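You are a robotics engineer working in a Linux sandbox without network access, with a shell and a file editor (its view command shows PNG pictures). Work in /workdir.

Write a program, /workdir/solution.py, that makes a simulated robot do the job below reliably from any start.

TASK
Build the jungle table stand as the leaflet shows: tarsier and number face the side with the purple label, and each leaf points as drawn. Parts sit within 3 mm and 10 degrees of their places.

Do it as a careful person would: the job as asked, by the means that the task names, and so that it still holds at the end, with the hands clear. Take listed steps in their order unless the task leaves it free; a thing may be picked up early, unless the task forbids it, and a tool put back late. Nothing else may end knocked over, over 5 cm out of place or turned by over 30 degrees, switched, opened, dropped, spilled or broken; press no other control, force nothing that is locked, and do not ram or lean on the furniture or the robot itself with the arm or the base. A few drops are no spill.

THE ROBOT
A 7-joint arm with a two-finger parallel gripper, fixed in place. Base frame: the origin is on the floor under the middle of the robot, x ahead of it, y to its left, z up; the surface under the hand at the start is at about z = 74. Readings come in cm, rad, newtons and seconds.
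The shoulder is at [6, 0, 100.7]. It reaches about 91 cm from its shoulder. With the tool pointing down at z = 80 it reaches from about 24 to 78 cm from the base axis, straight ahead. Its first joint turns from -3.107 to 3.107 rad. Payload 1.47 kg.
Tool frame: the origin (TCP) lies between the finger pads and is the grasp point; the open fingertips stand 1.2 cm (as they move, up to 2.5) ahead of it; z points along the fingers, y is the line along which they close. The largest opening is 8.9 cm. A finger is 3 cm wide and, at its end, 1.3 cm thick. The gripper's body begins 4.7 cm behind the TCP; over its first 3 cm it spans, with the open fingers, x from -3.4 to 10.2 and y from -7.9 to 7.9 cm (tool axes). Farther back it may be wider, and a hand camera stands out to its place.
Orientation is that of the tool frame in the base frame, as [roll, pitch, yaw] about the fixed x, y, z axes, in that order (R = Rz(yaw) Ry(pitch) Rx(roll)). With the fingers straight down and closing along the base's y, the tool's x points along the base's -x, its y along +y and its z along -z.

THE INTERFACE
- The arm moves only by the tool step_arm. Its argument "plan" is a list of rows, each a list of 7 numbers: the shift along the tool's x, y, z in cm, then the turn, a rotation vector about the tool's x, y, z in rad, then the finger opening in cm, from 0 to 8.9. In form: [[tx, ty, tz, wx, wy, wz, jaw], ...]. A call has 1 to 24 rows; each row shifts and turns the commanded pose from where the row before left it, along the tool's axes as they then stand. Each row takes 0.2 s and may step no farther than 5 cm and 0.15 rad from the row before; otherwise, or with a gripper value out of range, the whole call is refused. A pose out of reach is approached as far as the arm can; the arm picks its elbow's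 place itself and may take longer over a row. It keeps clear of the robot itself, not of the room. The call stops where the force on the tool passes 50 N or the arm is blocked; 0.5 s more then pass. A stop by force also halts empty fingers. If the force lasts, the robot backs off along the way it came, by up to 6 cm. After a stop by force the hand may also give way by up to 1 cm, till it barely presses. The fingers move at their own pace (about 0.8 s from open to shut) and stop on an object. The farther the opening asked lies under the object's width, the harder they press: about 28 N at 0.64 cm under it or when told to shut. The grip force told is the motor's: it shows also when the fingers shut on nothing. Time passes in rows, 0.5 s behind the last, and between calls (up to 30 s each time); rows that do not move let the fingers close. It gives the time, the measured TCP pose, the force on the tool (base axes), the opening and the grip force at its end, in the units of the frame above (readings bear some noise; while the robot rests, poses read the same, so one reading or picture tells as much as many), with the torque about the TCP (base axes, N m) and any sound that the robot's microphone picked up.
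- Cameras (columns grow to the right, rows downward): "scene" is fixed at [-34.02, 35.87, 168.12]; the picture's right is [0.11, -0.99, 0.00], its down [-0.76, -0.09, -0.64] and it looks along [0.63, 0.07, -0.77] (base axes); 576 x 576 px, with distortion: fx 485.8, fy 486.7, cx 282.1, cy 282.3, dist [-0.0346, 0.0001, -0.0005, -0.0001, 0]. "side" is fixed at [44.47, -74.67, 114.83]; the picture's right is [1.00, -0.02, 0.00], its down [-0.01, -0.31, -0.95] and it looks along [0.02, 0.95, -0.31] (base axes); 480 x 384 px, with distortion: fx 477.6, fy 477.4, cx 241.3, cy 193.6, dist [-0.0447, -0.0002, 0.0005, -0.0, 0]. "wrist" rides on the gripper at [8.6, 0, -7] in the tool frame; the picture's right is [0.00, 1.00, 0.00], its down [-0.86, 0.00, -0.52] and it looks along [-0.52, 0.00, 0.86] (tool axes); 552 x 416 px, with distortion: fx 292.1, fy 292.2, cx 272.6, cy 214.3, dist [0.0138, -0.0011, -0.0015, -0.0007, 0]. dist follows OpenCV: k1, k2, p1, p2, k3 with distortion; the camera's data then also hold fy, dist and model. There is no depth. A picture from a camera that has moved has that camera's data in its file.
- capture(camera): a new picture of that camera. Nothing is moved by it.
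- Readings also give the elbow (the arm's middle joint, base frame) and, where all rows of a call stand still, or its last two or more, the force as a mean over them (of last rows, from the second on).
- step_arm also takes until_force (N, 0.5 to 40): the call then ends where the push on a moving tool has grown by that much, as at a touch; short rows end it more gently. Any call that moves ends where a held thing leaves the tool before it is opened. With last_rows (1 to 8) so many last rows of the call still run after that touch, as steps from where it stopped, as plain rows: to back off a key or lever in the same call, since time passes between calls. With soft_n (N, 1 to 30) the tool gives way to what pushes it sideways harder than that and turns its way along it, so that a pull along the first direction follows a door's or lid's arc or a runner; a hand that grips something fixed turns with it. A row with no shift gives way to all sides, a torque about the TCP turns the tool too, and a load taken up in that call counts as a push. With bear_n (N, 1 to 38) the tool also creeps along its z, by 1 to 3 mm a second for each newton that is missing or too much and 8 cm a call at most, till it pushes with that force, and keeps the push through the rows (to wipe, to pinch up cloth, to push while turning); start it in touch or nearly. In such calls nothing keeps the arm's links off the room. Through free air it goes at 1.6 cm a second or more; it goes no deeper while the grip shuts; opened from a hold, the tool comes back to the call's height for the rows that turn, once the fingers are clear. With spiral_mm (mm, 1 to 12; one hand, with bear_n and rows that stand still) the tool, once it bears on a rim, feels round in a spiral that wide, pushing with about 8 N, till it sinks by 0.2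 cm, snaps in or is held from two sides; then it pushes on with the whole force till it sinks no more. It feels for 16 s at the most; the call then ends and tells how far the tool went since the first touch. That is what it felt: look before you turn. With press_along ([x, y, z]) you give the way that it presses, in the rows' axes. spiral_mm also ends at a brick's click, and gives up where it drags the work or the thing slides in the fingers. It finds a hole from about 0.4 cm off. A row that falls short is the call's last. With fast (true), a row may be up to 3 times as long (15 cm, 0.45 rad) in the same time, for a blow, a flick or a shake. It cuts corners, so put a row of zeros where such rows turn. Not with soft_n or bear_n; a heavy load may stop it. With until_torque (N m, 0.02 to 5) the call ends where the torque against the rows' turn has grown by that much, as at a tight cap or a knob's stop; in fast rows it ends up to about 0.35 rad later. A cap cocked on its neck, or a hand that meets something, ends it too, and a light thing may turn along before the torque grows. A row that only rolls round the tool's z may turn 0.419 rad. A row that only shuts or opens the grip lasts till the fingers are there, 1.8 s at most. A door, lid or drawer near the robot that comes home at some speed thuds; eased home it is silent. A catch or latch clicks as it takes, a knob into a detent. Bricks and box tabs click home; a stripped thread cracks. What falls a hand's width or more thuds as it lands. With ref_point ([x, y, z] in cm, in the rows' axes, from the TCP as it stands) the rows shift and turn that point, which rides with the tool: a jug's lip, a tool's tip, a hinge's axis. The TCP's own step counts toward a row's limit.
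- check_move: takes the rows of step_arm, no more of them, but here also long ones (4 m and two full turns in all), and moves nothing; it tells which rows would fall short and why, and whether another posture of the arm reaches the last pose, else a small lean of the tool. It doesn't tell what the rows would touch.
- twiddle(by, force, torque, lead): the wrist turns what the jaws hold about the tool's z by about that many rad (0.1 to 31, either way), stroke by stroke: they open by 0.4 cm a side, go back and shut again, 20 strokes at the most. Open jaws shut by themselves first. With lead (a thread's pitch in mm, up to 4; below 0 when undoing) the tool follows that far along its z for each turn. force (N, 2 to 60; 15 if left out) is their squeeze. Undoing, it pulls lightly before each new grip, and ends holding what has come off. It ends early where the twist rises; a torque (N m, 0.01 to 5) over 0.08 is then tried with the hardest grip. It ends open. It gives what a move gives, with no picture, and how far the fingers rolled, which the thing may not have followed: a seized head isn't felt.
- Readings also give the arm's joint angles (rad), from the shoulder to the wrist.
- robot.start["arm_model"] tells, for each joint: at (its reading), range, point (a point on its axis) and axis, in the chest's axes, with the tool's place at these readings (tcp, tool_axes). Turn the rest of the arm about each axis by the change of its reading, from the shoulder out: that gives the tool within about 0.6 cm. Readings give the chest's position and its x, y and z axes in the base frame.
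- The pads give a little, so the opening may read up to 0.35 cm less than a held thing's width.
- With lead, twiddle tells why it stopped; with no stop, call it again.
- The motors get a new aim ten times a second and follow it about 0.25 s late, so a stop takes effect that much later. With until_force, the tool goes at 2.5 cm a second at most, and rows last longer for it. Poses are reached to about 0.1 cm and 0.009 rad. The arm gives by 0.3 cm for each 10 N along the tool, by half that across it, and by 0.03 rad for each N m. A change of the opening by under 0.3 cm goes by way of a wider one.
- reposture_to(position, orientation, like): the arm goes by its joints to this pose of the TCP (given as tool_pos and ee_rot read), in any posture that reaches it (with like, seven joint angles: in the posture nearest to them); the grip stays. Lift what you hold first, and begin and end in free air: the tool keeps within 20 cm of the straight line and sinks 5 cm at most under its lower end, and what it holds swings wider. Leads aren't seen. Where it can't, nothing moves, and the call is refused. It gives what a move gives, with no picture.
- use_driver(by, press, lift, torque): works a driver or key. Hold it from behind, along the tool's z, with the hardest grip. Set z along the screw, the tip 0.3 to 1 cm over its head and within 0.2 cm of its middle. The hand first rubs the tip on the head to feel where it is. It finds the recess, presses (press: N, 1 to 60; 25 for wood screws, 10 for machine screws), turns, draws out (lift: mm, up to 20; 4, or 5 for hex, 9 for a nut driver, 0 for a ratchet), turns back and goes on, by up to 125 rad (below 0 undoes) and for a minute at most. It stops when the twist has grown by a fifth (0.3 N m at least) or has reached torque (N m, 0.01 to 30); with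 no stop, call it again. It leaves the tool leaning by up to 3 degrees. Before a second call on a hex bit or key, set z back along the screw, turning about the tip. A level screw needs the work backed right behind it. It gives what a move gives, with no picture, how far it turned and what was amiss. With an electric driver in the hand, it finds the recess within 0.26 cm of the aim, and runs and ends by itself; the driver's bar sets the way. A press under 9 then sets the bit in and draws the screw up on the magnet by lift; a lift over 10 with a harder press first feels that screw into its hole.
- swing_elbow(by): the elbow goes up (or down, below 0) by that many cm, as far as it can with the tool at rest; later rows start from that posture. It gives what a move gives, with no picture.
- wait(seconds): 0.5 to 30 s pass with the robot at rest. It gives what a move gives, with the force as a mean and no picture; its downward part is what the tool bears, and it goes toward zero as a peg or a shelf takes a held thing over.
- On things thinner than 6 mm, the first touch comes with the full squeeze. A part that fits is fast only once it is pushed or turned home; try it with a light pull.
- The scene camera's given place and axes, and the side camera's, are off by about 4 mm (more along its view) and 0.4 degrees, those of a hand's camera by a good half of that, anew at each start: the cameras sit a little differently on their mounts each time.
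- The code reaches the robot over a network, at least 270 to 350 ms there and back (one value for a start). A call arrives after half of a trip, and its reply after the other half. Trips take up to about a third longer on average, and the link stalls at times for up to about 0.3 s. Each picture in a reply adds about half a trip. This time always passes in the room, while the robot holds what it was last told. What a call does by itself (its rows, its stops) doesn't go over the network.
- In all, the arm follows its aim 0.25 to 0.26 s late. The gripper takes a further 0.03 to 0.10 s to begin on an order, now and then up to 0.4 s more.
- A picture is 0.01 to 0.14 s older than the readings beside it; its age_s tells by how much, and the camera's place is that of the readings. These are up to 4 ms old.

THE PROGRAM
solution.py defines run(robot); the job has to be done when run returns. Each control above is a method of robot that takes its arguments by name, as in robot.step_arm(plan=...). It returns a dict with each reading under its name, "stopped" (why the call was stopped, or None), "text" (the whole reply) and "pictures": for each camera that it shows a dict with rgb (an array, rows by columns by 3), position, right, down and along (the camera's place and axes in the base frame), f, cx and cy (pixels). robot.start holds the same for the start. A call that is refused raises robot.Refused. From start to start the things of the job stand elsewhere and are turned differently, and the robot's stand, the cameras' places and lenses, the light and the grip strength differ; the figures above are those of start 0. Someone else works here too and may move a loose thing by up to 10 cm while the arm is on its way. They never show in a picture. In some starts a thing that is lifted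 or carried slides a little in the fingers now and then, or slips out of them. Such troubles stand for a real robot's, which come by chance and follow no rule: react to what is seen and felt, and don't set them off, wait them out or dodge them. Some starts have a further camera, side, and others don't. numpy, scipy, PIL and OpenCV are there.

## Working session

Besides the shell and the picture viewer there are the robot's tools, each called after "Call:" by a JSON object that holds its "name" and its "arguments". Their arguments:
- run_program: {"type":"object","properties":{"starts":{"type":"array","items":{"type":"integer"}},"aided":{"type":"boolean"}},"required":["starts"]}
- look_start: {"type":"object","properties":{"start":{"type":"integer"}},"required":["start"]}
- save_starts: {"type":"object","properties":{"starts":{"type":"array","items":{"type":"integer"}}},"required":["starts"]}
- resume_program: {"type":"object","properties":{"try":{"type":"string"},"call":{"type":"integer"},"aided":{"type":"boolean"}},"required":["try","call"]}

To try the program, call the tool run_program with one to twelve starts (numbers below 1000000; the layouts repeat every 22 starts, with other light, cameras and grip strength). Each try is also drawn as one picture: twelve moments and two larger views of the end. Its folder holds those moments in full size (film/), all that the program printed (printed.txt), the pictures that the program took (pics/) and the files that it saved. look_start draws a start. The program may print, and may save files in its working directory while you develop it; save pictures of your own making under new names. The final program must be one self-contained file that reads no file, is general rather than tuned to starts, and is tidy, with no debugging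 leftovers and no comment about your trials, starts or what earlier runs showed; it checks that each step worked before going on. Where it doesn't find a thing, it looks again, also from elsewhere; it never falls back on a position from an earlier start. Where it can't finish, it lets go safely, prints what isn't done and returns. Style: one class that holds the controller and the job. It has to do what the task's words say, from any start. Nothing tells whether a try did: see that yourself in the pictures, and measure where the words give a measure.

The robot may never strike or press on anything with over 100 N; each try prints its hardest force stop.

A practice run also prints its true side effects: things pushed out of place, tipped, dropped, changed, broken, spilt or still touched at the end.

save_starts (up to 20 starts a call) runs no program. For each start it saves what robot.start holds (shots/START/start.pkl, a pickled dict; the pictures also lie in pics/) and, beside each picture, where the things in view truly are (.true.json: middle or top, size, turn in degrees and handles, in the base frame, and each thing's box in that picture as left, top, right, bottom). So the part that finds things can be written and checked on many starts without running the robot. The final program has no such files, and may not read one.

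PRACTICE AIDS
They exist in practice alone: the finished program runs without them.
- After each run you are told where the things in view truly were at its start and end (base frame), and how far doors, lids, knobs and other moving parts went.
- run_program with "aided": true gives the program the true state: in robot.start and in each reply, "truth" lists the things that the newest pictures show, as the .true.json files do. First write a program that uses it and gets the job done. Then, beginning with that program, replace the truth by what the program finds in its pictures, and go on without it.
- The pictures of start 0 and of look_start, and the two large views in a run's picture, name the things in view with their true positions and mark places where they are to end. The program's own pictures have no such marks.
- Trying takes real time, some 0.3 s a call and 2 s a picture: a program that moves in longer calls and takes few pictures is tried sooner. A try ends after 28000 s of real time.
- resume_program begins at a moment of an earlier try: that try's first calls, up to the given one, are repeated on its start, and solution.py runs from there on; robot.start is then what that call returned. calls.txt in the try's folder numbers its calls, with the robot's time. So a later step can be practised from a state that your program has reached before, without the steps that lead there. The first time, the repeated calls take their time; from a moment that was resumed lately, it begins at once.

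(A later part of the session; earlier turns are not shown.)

```bash
cd /workdir && sed -n 1,380p src/e_job.py
```

```text
# ---------------------------------------------------------------- the job

# The leaflet's steps, each with the part's kind, the step whose peg it takes (None for the plinth's),
# its place from that part, its turn from the plinth, and how much of the peg stands free.
# The purple label faces -y, and a leaf that is not turned points to the right, along x.
STEPS = {
    'stump': ('stump', None, (0, 1.2, 2.2), 0, 1.4),
    'left flower': ('flower', None, (-4.31, -3.3, 2.2), 0, 1.2),
    'right flower': ('flower', None, (4.31, -3.3, 2.2), 0, 1.2),
    'body': ('body', 'stump', (0, 0, 2.38), 0, 1.4),
    'head': ('head', 'body', (0, 0, 4.18), 0, 1.4),
    'left ear': ('ear', 'head', (-1.45, 0, 4.0), 0, 0.9),
    'right ear': ('ear', 'head', (1.45, 0, 4.0), 0, 0.9),
    'low left cane': ('cane', None, (-8.01, 2, 2.2), 0, 1.4),
    'low right cane': ('cane', None, (8.01, 2, 2.2), 0, 1.4),
    'left leaf': ('leaf', 'low left cane', (0, 0, 5.21), np.pi, 2.6),
    'right leaf': ('leaf', 'low right cane', (0, 0, 5.21), 0, 2.6),
    'middle left cane': ('cane', 'low left cane', (0, 0, 6.4), 0, 1.4),
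    'top right cane': ('cane', 'low right cane', (0, 0, 6.4), 0, 1.4),
    'back leaf': ('leaf', 'middle left cane', (0, 0, 5.21), np.pi / 2, 2.6),
    'top left cane': ('cane', 'middle left cane', (0, 0, 6.4), 0, 1.4),
    'sign': ('sign', 'top right cane', (0, 0, 5.21), 0, 2.6),
    'crown': ('crown', 'top left cane', (0, 0, 5.21), 0, 2.6),
}
STEPS = {name: Record(name=name, kind=kind, on=on, place=shift(*place) @ turn(z=yaw), peg=free)
         for name, (kind, on, place, yaw, free) in STEPS.items()}
OVER_PARTS = TABLE + 9.5
PATIENCE = {'survey': 4, 'stand': 8, 'inspection': 30}


def drawn_place(name):
    """Where the leaflet shows a part, in the plinth's frame."""
    return np.eye(4) if name is None else drawn_place(STEPS[name].on) @ STEPS[name].place


@lru_cache(None)
def stand_shape(names):
    """The plinth with these parts on it, as one shape."""
    return build(SHAPES['plinth'] + [(colour, carry(drawn_place(name), points))
                                     for name in names for colour, points in SHAPES[STEPS[name].kind]])


def cloud_of(things):
    return np.vstack([np.zeros((0, 3))] + [carry(thing.pose, skin_of(thing.kind)) for thing in things])


def without(things, thing):
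    return [other for other in things if other is not thing]


def others_than(name, names):
    return tuple(other for other in names if other != name)


class StandBuilder:
    """Finds the parts and puts them on their pegs. A step that goes wrong raises RuntimeError and is begun anew."""

    def __init__(self, robot):
        self.robot = robot
        self.jaw = WIDE
        self.stuck = self.alarmed = self.stand_lost = self.inspected = False
        self.note(robot.start)
        self.mount, self.white = np.eye(4), np.ones(3)
        self.table = self.plinth = self.held = self.lost_at = None
        self.tries = Counter()
        self.room, self.clutter = np.zeros((2, 0, 3))
        self.loose, self.failed, self.seated = [], [], ()
        self.random = np.random.default_rng(0)

    # ------------------------------------------------------------ what is where

    def stand(self, names=None):
        return [Record(kind='plinth', pose=self.plinth)] + [
            Record(kind=STEPS[name].kind, pose=self.plinth @ drawn_place(name))
            for name in (self.seated if names is None else names)] if self.plinth is not None else []

    def things(self, but=None):
        return self.stand() + without(self.loose, but)

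    def cloud(self, but=None):
        return np.vstack([self.room, cloud_of(self.things(but))])

    def fixtures(self):
        return np.vstack([self.room, cloud_of(self.stand())])

    def to_do(self):
        return [step for step in STEPS.values() if step.name not in self.seated]

    def boxes(self):
        """The hand, with what it holds."""
        boxes = hand_boxes(round(max(self.gap, self.jaw), 1))
        if self.held:
            corners = carry(self.held.pose, shape_of(self.held.kind).corners)
            boxes = np.vstack([boxes, [[corners.min(0), corners.max(0)]]])
        return boxes

    # ------------------------------------------------------------ moving

    def note(self, reply, aim=None):
        """Takes in a reply. Rows count from the commanded pose, so that is tracked beside the measured one."""
        self.tool = shift(*reply['tool_pos']) @ turn(*Rotation.from_euler('xyz', reply['ee_rot']).as_rotvec())
        self.gap, self.joints = reply['finger_gap'], reply['joint angles']
        self.alarmed |= 'thud' in reply['text']
        self.aim = self.tool
        if aim is not None and not reply['stopped']:
            miss = (self.tool - aim)[:3, 3]
            if np.linalg.norm(miss) < 0.5 and angle_between(aim, self.tool) < 0.015:
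                self.aim = shift(*0.4 * miss) @ aim
        return reply['stopped']

    def follow(self, poses, pace=4.0, **options):
        """Moves through the poses, and tells why the arm stopped early if it did."""
        rows = rows_for(self.aim, poses, self.jaw, pace)
        for first in range(0, len(rows), 24):
            some = rows[first:first + 24]
            stopped = self.note(self.robot.step_arm(plan=[row.numbers for row in some], **options), some[-1].end)
            if stopped:
                break
        if self.held and (self.gap < 0.25 or 'left the tool' in (stopped or '')):
            self.held, self.lost_at, lost = None, self.tool[:3, 3], self.held
            raise RuntimeError(f'the {lost.kind} has left the fingers')
        return stopped

    def move(self, *poses, pace=4.0):
        """Moves through the poses, and makes up for a small miss at their end."""
        for route in (poses, poses[-1:]):
            stopped = self.follow(route, pace)
            miss = max(np.linalg.norm((self.tool - poses[-1])[:3, 3]), 15 * angle_between(self.tool, poses[-1]))
            if miss < 0.6:
                return
            if stopped or miss > 3:
                break
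        self.stuck = not stopped
        raise RuntimeError(f'the arm fell short of its goal by {miss:.1f} cm ({stopped or "out of its range"})')

    def set_jaw(self, width):
        if width != self.jaw:
            self.jaw = width
            self.follow([self.aim])

    def rise(self, by):
        self.follow(within_reach([raised(self.aim, by * share) for share in (0.2, 0.5, 1)]), pace=2.0)

    def travel(self, goal):
        """Goes up, across and down, no higher than it takes to clear everything."""
        if abs(self.joints[2]) > 0.45 and lowest(self.tool, self.boxes()).min() > OVER_PARTS - 1:
            self.note(self.robot.swing_elbow(by=20))
        boxes, cloud, routes = self.boxes(), self.cloud(), []
        for extra in (0, 2, 4, 7, 10, 14, 18, 23, 28):
            level = max(self.aim[2, 3], goal[2, 3]) + extra
            path = arc(*within_reach([raised(pose, level - pose[2, 3]) for pose in (self.aim, goal)]), 4.0)
            if lowest(path, boxes).min() > OVER_PARTS - 0.3:
                routes.append((clearance(path, boxes, cloud), path))
                if routes[-1][0] > 2.2:
                    break
        least, path = max(routes, key=lambda route: route[0], default=(0, []))
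        if least < 0.3:
            raise RuntimeError('there is no clear way for the hand')
        self.move(path[0], *path, path[-1], goal, pace=4.8)

    def unwind(self):
        """Brings the arm, high over the table, to a posture with the elbow up and the wrist mid-range."""
        pose = from_polar(bearing(self.tool[:3, 3]), 40, max(self.tool[2, 3], 104), 0, -0.3, 0)
        self.stuck = False
        self.note(self.robot.reposture_to(
            position=pose[:3, 3].tolist(), orientation=Rotation.from_matrix(pose[:3, :3]).as_euler('xyz').tolist(),
            like=joints_for(pose).tolist()))

    # ------------------------------------------------------------ looking

    def look(self):
        picture = self.robot.capture(camera='wrist')['pictures']['wrist']
        given = camera_pose(picture)
        view = make_view(picture, given @ self.mount, self.white)
        view.tool = given @ inverse(CAMERA)
        view.hand = [(finger_shape(round(self.gap, 1)), view.tool)]
        return view

    def look_at(self, point, count, near=16.0, spread=0.75, facing=(0, 0, 0)):
        """Views of a point from several sides, and by preference along the line of facing."""
        poses, costs, sights = lookouts(point, near, OVER_PARTS)
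        costs -= 8 * np.abs(sights @ facing)
        costs, cloud, chosen = costs + self.random.uniform(0, 0.1, len(costs)), self.cloud(), []
        while len(chosen) < count and np.isfinite(costs).any():
            apart_by = np.arccos((sights @ sights[chosen].T).clip(-1, 1)).min(1, initial=spread)
            best = np.argmin(costs - 3 * apart_by)
            costs[best] = np.inf
            if headroom(poses[best], hand_boxes(WIDE), cloud) > 2:
                chosen.append(best)
        if not chosen:
            raise RuntimeError('there is no free place to look from')
        views = []
        for pose in sorted(poses[chosen], key=lambda pose: to_polar(pose)[5]):
            self.travel(pose)
            self.set_jaw(WIDE)
            views.append(self.look())
        return views

    def sweep(self, distance, lean, bearings):
        views, cloud = [], self.cloud()
        for way in np.radians(bearings):
            pose = from_polar(way, distance, 101, 0, -np.radians(lean), 0)
            while headroom(pose, hand_boxes(WIDE), cloud) < 3 and pose[2, 3] < 112:
                pose = within_reach(raised(pose, 3))
            self.travel(pose)
            self.set_jaw(WIDE)
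            views.append(self.look())
        return views

    def overview(self, aside=0):
        return (self.sweep(38, 28, np.arange(-58, 87, 36) + aside)
                + self.sweep(55, 47, np.arange(86, -55, -28) + aside))

    def survey(self):
        """Finds the table, the leaflet, the plinth and the parts, and how the camera sits on the hand."""
        self.mount, self.white = np.eye(4), np.ones(3)
        aside = self.random.uniform(-12, 12) if self.table else 0
        self.unwind()
        views = self.overview(aside)
        outward = self.sweep(50, 70, np.arange(-55, 100, 22) + aside)
        self.white = white_of(views)
        for view in views + outward:
            view.rgb /= np.float32(self.white)
        self.table = map_table(views)
        leaflet = find_leaflet(views[5:] + outward) or find_leaflet(outward + self.sweep(50, 60, range(88, -50, -22)))
        self.room = np.vstack([self.table.room, leaflet.skin]) if leaflet else self.table.room
        if leaflet:
            self.table.top &= ~leaflet.shade
        plinth = find_plinth(views, self.table)
        if plinth is None:
            raise RuntimeError('the plinth is nowhere to be seen')
        close = self.look_at(carry(plinth, 3 * UP), 5, near=18, spread=1.0)
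        mount, plinth = fit_mount(shape_of('plinth'), plinth, close)
        if fit(shape_of('plinth'), plinth, close, [0.1, 0.1, 0.03, 0.002, 0.002, 0.01]).match < 0.25:
            raise RuntimeError('the plinth is not where it was')
        self.mount, self.plinth = mount, plinth
        for view in views:
            view.pose = view.pose @ self.mount
        self.loose = [part for part in find_parts(views, self.table, FOLD, self.stand(), False) if part.score > 0.5]
        self.review(views)

    def missing(self, kind):
        """How many more parts of a kind are needed than are known."""
        return sum(step.kind == kind for step in self.to_do()) - sum(part.kind == kind for part in self.loose)

    def is_gone(self, part, views):
        seen = agreement(shape_of(part.kind), part.pose, views, solids_of(self.things(part)))
        return seen.inside < 0.25 and seen.area > 0.15 * shape_of(part.kind).radius ** 2

    def review(self, views):
        """Forgets the loose parts that the views miss, and looks in them for the missing ones."""
        self.loose = [part for part in self.loose if not self.is_gone(part, views)]
        kinds = [kind for kind in FOLD if self.missing(kind) > 0]
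        for part in find_parts(views, self.table, kinds, self.things(), True) if kinds else []:
            if part.score > 0.45 and self.missing(part.kind) > 0:
                self.loose.append(part)

    def search(self, kind):
        """Looks for a missing part: first where it was lost, then all over the table."""
        if self.lost_at is not None:
            self.review(self.look_at(np.r_[self.lost_at[:2], TABLE], 2, near=28))
        self.lost_at = None
        if self.missing(kind) > 0:
            self.review(self.overview(self.random.uniform(-12, 12)))
        if not any(part.kind == kind for part in self.loose):
            raise RuntimeError(f'no {kind} is to be seen')

    def measure(self, part):
        """Looks closely at a loose part, and at what is round it; from more sides if its front is in doubt."""
        views, others = self.look_at(middle_of(part), 2), self.things(part)
        turns = {'cane': spins(3, 4), 'stump': spins(3, 4), 'flower': spins(2, 6), 'ear': spins(4)}
        guesses = [refine(part.kind, part.pose @ spin, views, solids_of(others))
                   for spin in turns.get(part.kind, spins(1))]
        if max(guess.score for guess in guesses) < 0.62:
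            guesses += find_parts(views, self.table, [part.kind], others, True, middle_of(part))
        best = max(guesses, key=lambda guess: guess.score)
        if best.score < 0.35:
            self.loose, self.lost_at = without(self.loose, part), middle_of(part)
            raise RuntimeError(f'the {part.kind} is not where it was')
        moved = apart(best, part) > 3
        part.pose, part.score, part.views = best.pose, best.score, views
        if part.kind == 'ear' and not moved:
            self.find_front(part)
        self.review(views)
        self.clutter = find_clutter(middle_of(part), views, solids_of(self.things()))
        return self.measure(part) if moved else part

    def find_front(self, ear):
        """Settles which side of an ear is the red one."""
        for last in (False, True):
            red = red_share(ear.pose, ear.views, solids_of(self.things(ear)))
            if last or abs(red) > 0.3:
                ear.pose = ear.pose @ turn(z=np.pi * (red < 0))
                return
            ear.views += self.look_at(middle_of(ear), 2, facing=ear.pose[:3, 1])

    def track_stand(self, views, others=()):
        """Brings the plinth's pose up to date."""
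        result = fit(stand_shape(self.seated), self.plinth, views, [0.3, 0.3, 0.03, 0.002, 0.002, 0.02],
                     [*solids_of(self.loose), *others])
        self.stand_lost = result.match < 0.25
        if self.stand_lost:
            raise RuntimeError('the stand is not where it was')
        self.plinth = levelled(result.pose)

    def find_stand(self):
        """Finds the stand again after it has been moved."""
        shape = stand_shape(self.seated)
        views = self.look_at(carry(self.plinth, shape.middle), 3, near=32)
        result = fit(shape, find_shifted(shape, self.plinth, views), views, [0.6, 0.6, 0.03, 0.002, 0.002, 0.1],
                     solids_of(self.loose), reaches=(10, 8, 6, 4, 3, 2))
        if result.match > 0.25:
            self.plinth = levelled(result.pose)
        self.track_stand(views)

    def find_seat(self, step, views, others=()):
        """Where the part of a step belongs, on its peg as that stands now."""
        self.track_stand(views, others)
        drawn = self.plinth @ drawn_place(step.name)
        if step.on is None:
            return drawn
        rest = solids_of(self.stand(others_than(step.on, self.seated)))
        support = fit(shape_of(STEPS[step.on].kind), self.plinth @ drawn_place(step.on), views,
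                      [0.15, 0.15, 0.02, 0.005, 0.005, 0.05], [*rest, *others], reaches=(4, 3, 2, 2))
        seat = support.pose @ step.place
        return shift(*seat[:3, 3]) @ turn(z=heading(drawn) + 0.6 * wrap(heading(seat) - heading(drawn)))

    def measure_held(self, view):
        """Brings the pose of the part in the fingers up to date. It may have slid in them, and a leaf have turned."""
        shape, pose = shape_of(self.held.kind), self.held.pose
        result = fit(shape, view.tool @ pose, [view], [0.12, 0.12, 0.02, 0.01, 0.01, 0.02], reaches=(4, 3, 2, 2))
        result.pose = inverse(view.tool) @ result.pose
        own = Record(**vars(view))
        own.pose, own.hand = inverse(view.tool) @ view.pose, [(view.hand[0][0], np.eye(4))]
        starts, free = [pose], 0.06 if self.held.kind == 'leaf' else 0.004
        if result.match < 0.45:
            angles = (-0.3, -0.2, -0.13, -0.07, 0.07, 0.13, 0.2, 0.3)
            starts += [shift(*-view.tool[2, :3] * drop) @ pose for drop in (0.5, 1)]
            starts += [nudge(pose, np.r_[0, 0, 0, 0, angle, 0], 2 * UP) for angle in angles]
            starts += [pose @ turn(z=angle) for angle in angles if self.held.kind == 'leaf']
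        slid = max((fit(shape, start, [own], [0.3, 0.08, 0.4, free, 0.06, free], reaches=(12, 8, 6, 4, 3, 2))
                    for start in starts), key=lambda guess: guess.match)
        if slid.match > max(result.match + 0.12, 0.3 + 2 / (slid.seen + 1)):
            result = slid
        if result.match > 0.25:
            self.held.pose = result.pose
        elif agreement(shape, pose, [own]).inside < 0.6:
            raise RuntimeError(f'the {self.held.kind} sits badly in the fingers')

    # ------------------------------------------------------------ choosing grips

    def at_source(self, part, grips, cloud):
        """How the grips suit a part where it is. Those that may snag, or are like one that failed, cost more."""
        floor = max(carry(part.pose, shape_of(part.kind).corners)[:, 2].min(), TABLE)
        source = judge(grips, part.pose, floor, cloud)
        source.cost += 5 * (1 - 0.6 ** snags(grips, part.pose, self.clutter))
        for tool in self.failed:
            change = part.pose @ grips.pose - tool
            source.cost += 6 * np.exp(-((change * [2, 2, 2, 0.6]) ** 2).sum((1, 2)) / 2)
        return source

    def at_seat(self, step, grips, cloud):
        """How the grips suit a part's seat. Those that hide the part from the camera cost more."""
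        seat = self.plinth @ drawn_place(step.name)
        beside_peg = cloud[np.linalg.norm((cloud - seat[:3, 3])[:, :2], axis=1) > 1.6]
        goals = [judge(grips, seat @ spin, TABLE + 2.2, beside_peg) for spin in spins(FOLD[step.kind])]
        for goal in goals:
            goal.cost += 4 * (grips.pose[:, 2, 0] - 0.17).clip(0)
        return goals

    def at_spots(self, part, grips, cloud, tilt):
        """How they suit some free places on the bare table, well within reach, with the part raised to a tilt."""
        shape = shape_of(part.kind)
        margin = cv2.distanceTransform(np.uint8(self.table.bare & self.table.top), cv2.DIST_L2, 3)
        spots = CELLS[margin > max(shape.radius, 3)]
        taken = np.vstack([cloud, cloud_of(self.stand(STEPS))])
        free = cKDTree(taken[:, :2]).query(spots[:, :2])[0] - shape.radius
        off = np.abs(np.linalg.norm((spots - SHOULDER)[:, :2], axis=1) - 48)
        worth = (free.clip(max=8 + 6 * np.sin(tilt_of(part.pose))) - 0.4 * (off - 8).clip(0)
                 - 0.03 * np.linalg.norm(spots - part.pose[:3, 3], axis=1)
```

```bash
cd /workdir && sed -n 380,720p src/e_job.py
```

```text
                 - 0.03 * np.linalg.norm(spots - part.pose[:3, 3], axis=1)
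                 + 0.3 * cell_value(margin, spots).clip(max=9) + self.random.uniform(0, 0.5, len(spots)))
        chosen = []
        for spot in spots[free > 1.5][np.argsort(-worth[free > 1.5])]:
            if len(chosen) < 3 and all(np.linalg.norm(spot - other) > 10 for other in chosen):
                chosen.append(spot)
        lean = turn(*unit(np.cross(part.pose[:3, 2], UP)) * (tilt_of(part.pose) - tilt)) @ part.pose
        rests = [grounded(part.kind, spin @ lean, 0) for spin in spins(12)]
        return [judge(grips, shift(*spot - carry(rest, shape.middle) * [1, 1, 0]) @ rest, TABLE, cloud)
                for spot in chosen for rest in rests]

    def at_stages(self, part, grips, cloud, tilt):
        """The same, with what it costs to go on from there: to the part's peg, or if it lies, to stand it up."""
        goals = [goal for goal in self.at_spots(part, grips, cloud, tilt) if np.isfinite(goal.cost).any()]
        steps = [step for step in self.to_do() if step.kind == part.kind]
        if goals and steps:
            staged = Record(kind=part.kind, pose=goals[0].pose)
            later = grip_set(fine_rows(part.kind) if tilt < 0.7 else rough_rows(staged))
            ends = self.at_seat(steps[0], later, cloud) if tilt < 0.7 else self.at_spots(staged, later, cloud, 0.2)
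            for goal in goals:
                onward = best_grip(later, judge(later, goal.pose, TABLE, cloud), ends, 14)
                goal.cost += 2 * tilt + (onward.cost if onward else 15)
        return goals

    def in_the_way(self, grip, pose, but):
        """The loose part that comes nearest to the hand in a grip."""
        boxes = gripping_boxes(grip.width)
        return min(without(self.loose, but), key=lambda part: headroom(pose @ grip.pose, boxes, cloud_of([part])))

    def parts_for(self, kind):
        """The loose parts that are to be used, in their order: those near the stand go first."""
        parts = sorted((part for part in self.loose if part.kind == kind), key=lambda part: -part.score)
        return sorted(parts[:len(parts) + min(self.missing(kind), 0)],
                      key=lambda part: np.linalg.norm((part.pose - self.plinth)[:2, 3]))

    def hemmed_in(self):
        """A part that the growing stand would make hard to get at."""
        for kind in FOLD:
            steps = [step.name for step in self.to_do() if step.kind == kind]
            for part, name in zip(self.parts_for(kind), steps):
                names = list(STEPS)[:list(STEPS).index(name)]
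                cloud = cloud_of(self.stand(names))
                if len(names) > len(self.seated) + 1 and np.linalg.norm((cloud - middle_of(part))[:, :2], axis=1).min() < 10:
                    grips = grip_set(fine_rows(kind))
                    now, then = (best_grip(grips, self.at_source(part, grips, things), [ANYWHERE])
                                 for things in (cloud_of(self.stand()), cloud))
                    if now and (then is None or then.cost > now.cost + 2.5):
                        return part
        return None

    # ------------------------------------------------------------ handling

    def hover(self, pose, grip):
        """Brings the opened fingers over a thing."""
        self.set_jaw(opening(grip.width))
        grasp = pose @ grip.pose
        self.travel(within_reach(raised(grasp, max(OVER_PARTS - lowest(grasp, self.boxes()).min(), 4.5))))

    def grasp(self, kind, pose, grip):
        """Lowers the fingers round a thing and closes them on it."""
        grasp = pose @ grip.pose
        self.failed.append(grasp)
        stopped = self.follow([within_reach(raised(grasp, 4)), raised(grasp, 1), grasp], pace=1.0, until_force=5)
        if stopped and self.tool[2, 3] > grasp[2, 3] + 0.4:
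            raise RuntimeError(f'the fingers met something beside the {kind}')
        if not stopped and np.linalg.norm((self.tool - grasp)[:3, 3]) > 0.25:
            self.move(grasp)
        self.set_jaw(0.0)
        if not 0.6 * grip.width < self.gap < grip.width + 0.2:
            self.set_jaw(opening(grip.width))
            raise RuntimeError(f'the fingers did not close on the {kind} as they should')
        self.failed.clear()
        slip = (inverse(grasp) @ self.tool)[:3, 3] * [1, 0, 1]
        self.held = Record(kind=kind, pose=shift(*-slip) @ inverse(grip.pose), width=grip.width, source=pose)

    def pick(self, part, grip):
        """Takes hold of a measured part and lifts it."""
        self.hover(part.pose, grip)
        view = self.look()
        if any(self.is_gone(other, [view]) for other in self.loose if apart(other, part) < 12):
            self.lost_at = middle_of(part)
            self.review([view])
            raise RuntimeError('something has been moved')
        part.pose = fit(shape_of(part.kind), part.pose, [*part.views, view], [0.2, 0.2, 0.2, 0.02, 0.02, 0.05],
                        solids_of(self.things(part)), reaches=(3, 2, 2)).pose
        self.grasp(part.kind, part.pose, grip)
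        self.loose = without(self.loose, part)
        self.rise(4)

    def let_go(self):
        held, self.held = self.held, None
        self.set_jaw(opening(held.width))
        self.rise(6.5)

    def holding_at(self, pose, height=0.0):
        """The tool pose that puts the held part at, or above, a pose."""
        return raised(pose, height) @ inverse(self.held.pose)

    def set_down(self, pose):
        """Puts the held part on a free place of the table."""
        self.travel(within_reach(self.holding_at(pose, OVER_PARTS - TABLE)))
        planned = self.holding_at(pose)
        with suppress(RuntimeError):
            self.measure_held(self.look())
        tool = self.holding_at(pose)
        if lowest(tool, self.boxes()[:-1]).min() < TABLE + 0.1 or not arm_for(tool).can:
            tool = planned
        self.move(within_reach(raised(tool, 5)), raised(tool, 1.5), pace=2.0)
        spare = lowest(tool, self.boxes()[:-1]).min() - TABLE - 0.3
        self.follow([raised(tool, -np.clip(spare, 1, 4))], pace=0.25, until_force=3)
        part = Record(kind=self.held.kind, pose=self.tool @ self.held.pose, score=0.9)
        self.let_go()
        self.loose.append(part)
        return part

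    def put_away(self):
        """Frees the hand of the part that it holds."""
        part = Record(kind=self.held.kind, pose=self.tool @ self.held.pose)
        grips = grip_set([(inverse(self.held.pose), self.held.width, 0.0)])
        grip = best_grip(grips, ANYWHERE, self.at_stages(part, grips, self.cloud(), 0))
        self.set_down(grip.goal if grip else self.held.source)

    def move_aside(self, part, limit=np.inf, depth=0):
        """Brings a measured part to a free place, as nearly upright as it can, if that costs less than the limit.

        If there is no limit and no way, it first moves the part that is in the way.
        """
        tilt, cloud = tilt_of(part.pose), self.cloud(part)
        grips = grip_set(rough_rows(part) + (fine_rows(part.kind) if tilt < 0.7 else []))
        tilts = np.unique(np.minimum((0, 0.7, 1.1, 4) if part.kind == 'leaf' else (0, 0.2, np.pi / 2, 4), tilt))
        stages = [goal for less in tilts for goal in self.at_stages(part, grips, cloud, less)]
        grip = best_grip(grips, self.at_source(part, grips, cloud), stages, limit)
        if grip:
            self.pick(part, grip)
            self.set_down(grip.goal).moved = tilt < 0.7
        if grip or np.isfinite(limit):
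            return grip is not None
        grip = best_grip(grips, self.at_source(part, grips, self.fixtures()), [ANYWHERE])
        if grip is None or depth > 1 or len(self.loose) < 2:
            raise RuntimeError(f'the {part.kind} cannot be gripped where it is')
        return self.move_aside(self.measure(self.in_the_way(grip, part.pose, part)), depth=depth + 1)

    def press(self, seat):
        """Lowers the held part onto its peg as long as it gives, and tells how far above its seat it ends."""
        heights = [np.inf]
        goal = self.holding_at(seat, -0.5)
        while len(heights) < 3 or heights[-2] - heights[-1] > 0.12:
            self.follow([goal], pace=0.4, until_force=6)
            heights.append((self.tool @ self.held.pose - seat)[2, 3])
            if heights[-1] < 0.3:
                break
            goal = raised(self.aim, -heights[-1] - 0.5)
        return heights[-1]

    def insert(self, step, seat):
        """Carries the held part to its peg, pushes it home and lets go."""
        hover = step.peg + 3
        self.travel(within_reach(self.holding_at(seat, max(hover, OVER_PARTS - seat[2, 3]))))
        for attempt in range(8):
            self.move(within_reach(self.holding_at(seat, hover)), pace=2.0)
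            view = self.look()
            self.measure_held(view)
            found = self.find_seat(step, [view], [(shape_of(step.kind), view.tool @ self.held.pose)])
            seat = min((found @ spin for spin in spins(FOLD[step.kind])), key=lambda pose: angle_between(pose, seat))
            aside = shift(*carry(turn(z=2.4 * attempt), [min(0.04 * attempt, 0.14), 0, 0]))
            self.move(self.holding_at(aside @ seat, step.peg + 1), pace=1.0)
            if self.press(aside @ seat) < step.peg / 2:
                return self.let_go()
        raise RuntimeError(f'the {step.name} does not go onto its peg')

    def check(self, step, views):
        """How the part of a step sits on its peg."""
        shape, seat, others = shape_of(step.kind), self.plinth @ drawn_place(step.name), solids_of(self.stand())
        result = fit(shape, seat, views, [0.06, 0.06, 0.5, 0.02, 0.02, 0.08], others)
        seen = agreement(shape, result.pose, views, others)
        off = inverse(seat) @ result.pose
        result.there = seen.inside > 0.45 and result.match > 0.27
        result.home = result.there and off[2, 3] < 0.3 and abs(heading(off)) < 0.17
        return result

    # ------------------------------------------------------------ the steps

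    def nearer_place(self):
        """A free place to which the plinth can be slid if its pegs are too far away to work on, or else None."""
        def strain(pose):
            pegs = [carry(pose, STEPS[name].place[:3, 3]) for name in ('low left cane', 'low right cane')]
            return np.linalg.norm((pegs - SHOULDER)[:, :2], axis=1).max()

        if strain(self.plinth) < 70:
            return None
        foot = skin_of('plinth') * [1, 1, 0]
        floor = self.table.bare | (cKDTree(carry(self.plinth, foot)).query(CELLS)[0] < 2)
        things = cKDTree(np.vstack([self.room, cloud_of(self.loose)])[:, :2])
        margin = min(things.query(carry(self.plinth, foot)[:, :2])[0].min(), 2) - 0.2
        places = []
        for x, y, angle in product(range(-14, 15, 2), range(-14, 15, 2), np.arange(-0.9, 0.91, 0.15)):
            path = [shift(x * share, y * share) @ self.plinth @ turn(z=angle * share) for share in (1, 0.75, 0.5, 0.25)]
            places.append((max(strain(path[0]), 64) + 0.15 * np.hypot(x, y) + abs(angle), path))
        for cost, path in sorted(places, key=lambda place: place[0]):
            if cost > strain(self.plinth) - 2:
                break
            points = np.array([carry(pose, foot) for pose in path])
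            if cell_value(floor, points).mean(1).min() > 0.995 and things.query(points[..., :2])[0].min() > margin:
                return path[0]
        return None

    def place_plinth(self, goal):
        """Takes the plinth by its middle peg, eases it off the table and slides it to a place."""
        grips, cloud = grip_set(fine_rows('plinth')), np.vstack([self.room, cloud_of(self.loose)])
        grip = best_grip(grips, judge(grips, self.plinth, TABLE + 2.2, cloud), [judge(grips, goal, TABLE + 2.2, cloud)])
        if grip is None:
            raise RuntimeError('the plinth cannot be gripped where it is')
        self.hover(self.plinth, grip)
        self.track_stand([self.look()])
        self.grasp('plinth', self.plinth, grip)
        self.stand_lost = True
        try:
            self.follow([raised(self.aim, 0.8), self.holding_at(goal, 0.8)], pace=0.6)
            self.follow([raised(self.aim, -1.5)], pace=0.2, until_force=10)
        finally:
            self.plinth = levelled(self.tool @ inverse(grip.pose))
            if self.held:
                self.let_go()

    def settle(self, step, views):
        """Counts a step as done if its part is home. A part that sits amiss is counted as loose again."""
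        result = self.check(step, views)
        if not result.home:
            result = self.check(step, self.look_at(carry(result.pose, shape_of(step.kind).middle), 2))
        if result.home or result.there and self.tries['reseating', step.name] > 1:
            self.seated, self.lost_at = self.seated + (step.name,), None
        elif result.there:
            self.tries['reseating', step.name] += 1
            self.loose.append(Record(kind=step.kind, pose=result.pose, score=1.0, moved=True))
        else:
            self.lost_at = result.pose[:3, 3]

    def do_step(self, step):
        """Fetches a part and seats it, or moves a part to where that can be done."""
        if self.missing(step.kind) > 0:
            seat = carry(self.plinth @ drawn_place(step.name), shape_of(step.kind).middle)
            if self.lost_at is not None and np.linalg.norm((self.lost_at - seat)[:2]) < 4:
                self.settle(step, self.look_at(seat, 1))
            if step.name in self.seated:
                return None
        if self.missing(step.kind) > 0:
            self.search(step.kind)
        early = self.hemmed_in()
        if early:
            return self.move_aside(self.measure(early))
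        part = self.measure(self.parts_for(step.kind)[0])
        grips, cloud = grip_set(fine_rows(part.kind)), self.cloud(part)
        seats = self.at_seat(step, grips, cloud)
        ideal = best_grip(grips, ANYWHERE, self.at_seat(step, grips, self.fixtures()))
        if ideal is None:
            raise RuntimeError('the hand has no room at the peg')
        if best_grip(grips, ANYWHERE, seats, ideal.cost + 2) is None:
            return self.move_aside(self.measure(self.in_the_way(ideal, ideal.goal, part)))
        grip = best_grip(grips, self.at_source(part, grips, cloud), seats) if tilt_of(part.pose) < 0.7 else None
        if grip is None:
            return self.move_aside(part)
        if grip.cost > ideal.cost + 2.5 and not getattr(part, 'moved', False) and self.move_aside(part, grip.cost + 1):
            return None
        self.pick(part, grip)
        self.insert(step, grip.goal)
        return self.settle(step, [self.look()])

    def inspect(self):
        """Looks the stand over, and takes up again the steps whose parts have come off."""
        views = self.look_at(carry(self.plinth, 11 * UP), 3, near=28, spread=1.0, facing=self.plinth[:3, 1] / 2)
        self.track_stand(views)
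        for name, thing in reversed(list(zip(self.seated, self.stand()[1:]))):
            result = fit(shape_of(thing.kind), thing.pose, views, [0.06, 0.06, 0.03, 0.005, 0.005, 0.03],
                         solids_of(self.stand(others_than(name, self.seated))), reaches=(3, 2, 2))
            if result.match < 0.25 and result.seen > 25:
                self.seated, self.lost_at = others_than(name, self.seated), middle_of(thing)
        self.inspected, self.alarmed = not self.to_do(), False

    def next_move(self):
        """The name of what is to be done now, and the action that does it."""
        if self.plinth is None:
            return 'survey', self.survey
        if self.stand_lost:
            return 'stand', self.find_stand
        goal = None if self.seated or self.tries['plinth'] > 1 else self.nearer_place()
        if goal is not None:
            return 'plinth', partial(self.place_plinth, goal)
        if self.to_do() and not (self.alarmed and self.seated):
            return self.to_do()[0].name, partial(self.do_step, self.to_do()[0])
        return 'inspection', self.inspect

    def recover(self):
        """Gets the hand clear and empty after a trouble."""
        self.rise(5)
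        if self.stuck:
            self.rise(112 - self.tool[2, 3])
            self.unwind()
        if self.held:
            self.put_away()

    def attempt(self, name, action):
        self.tries[name] += 1
        try:
            action()
        except (RuntimeError, self.robot.Refused) as trouble:
            print(f'{name}: {trouble}')
            return False
        return True

    def lower_and_let_go(self):
        """Lowers the held part to whatever is under it."""
        self.follow([raised(self.aim, TABLE - lowest(self.aim, self.boxes()).min())], pace=0.5, until_force=3)
        self.let_go()

    def work(self):
        while not self.inspected:
            name, action = self.next_move()
            if self.tries[name] >= PATIENCE.get(name, 12):
                break
            if not self.attempt(name, action):
                any(self.attempt('recovery', self.recover) for _ in range(3))
            if self.held:
                self.attempt('letting go', self.lower_and_let_go)
        self.attempt('leaving', partial(self.rise, 8))
        if self.to_do():
            print('Not done: ' + ', '.join(step.name for step in self.to_do()))
        else:
            print('The stand is built.' if self.inspected else 'The stand is built, but could not be looked over.')


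def run(robot):
    StandBuilder(robot).work()
```

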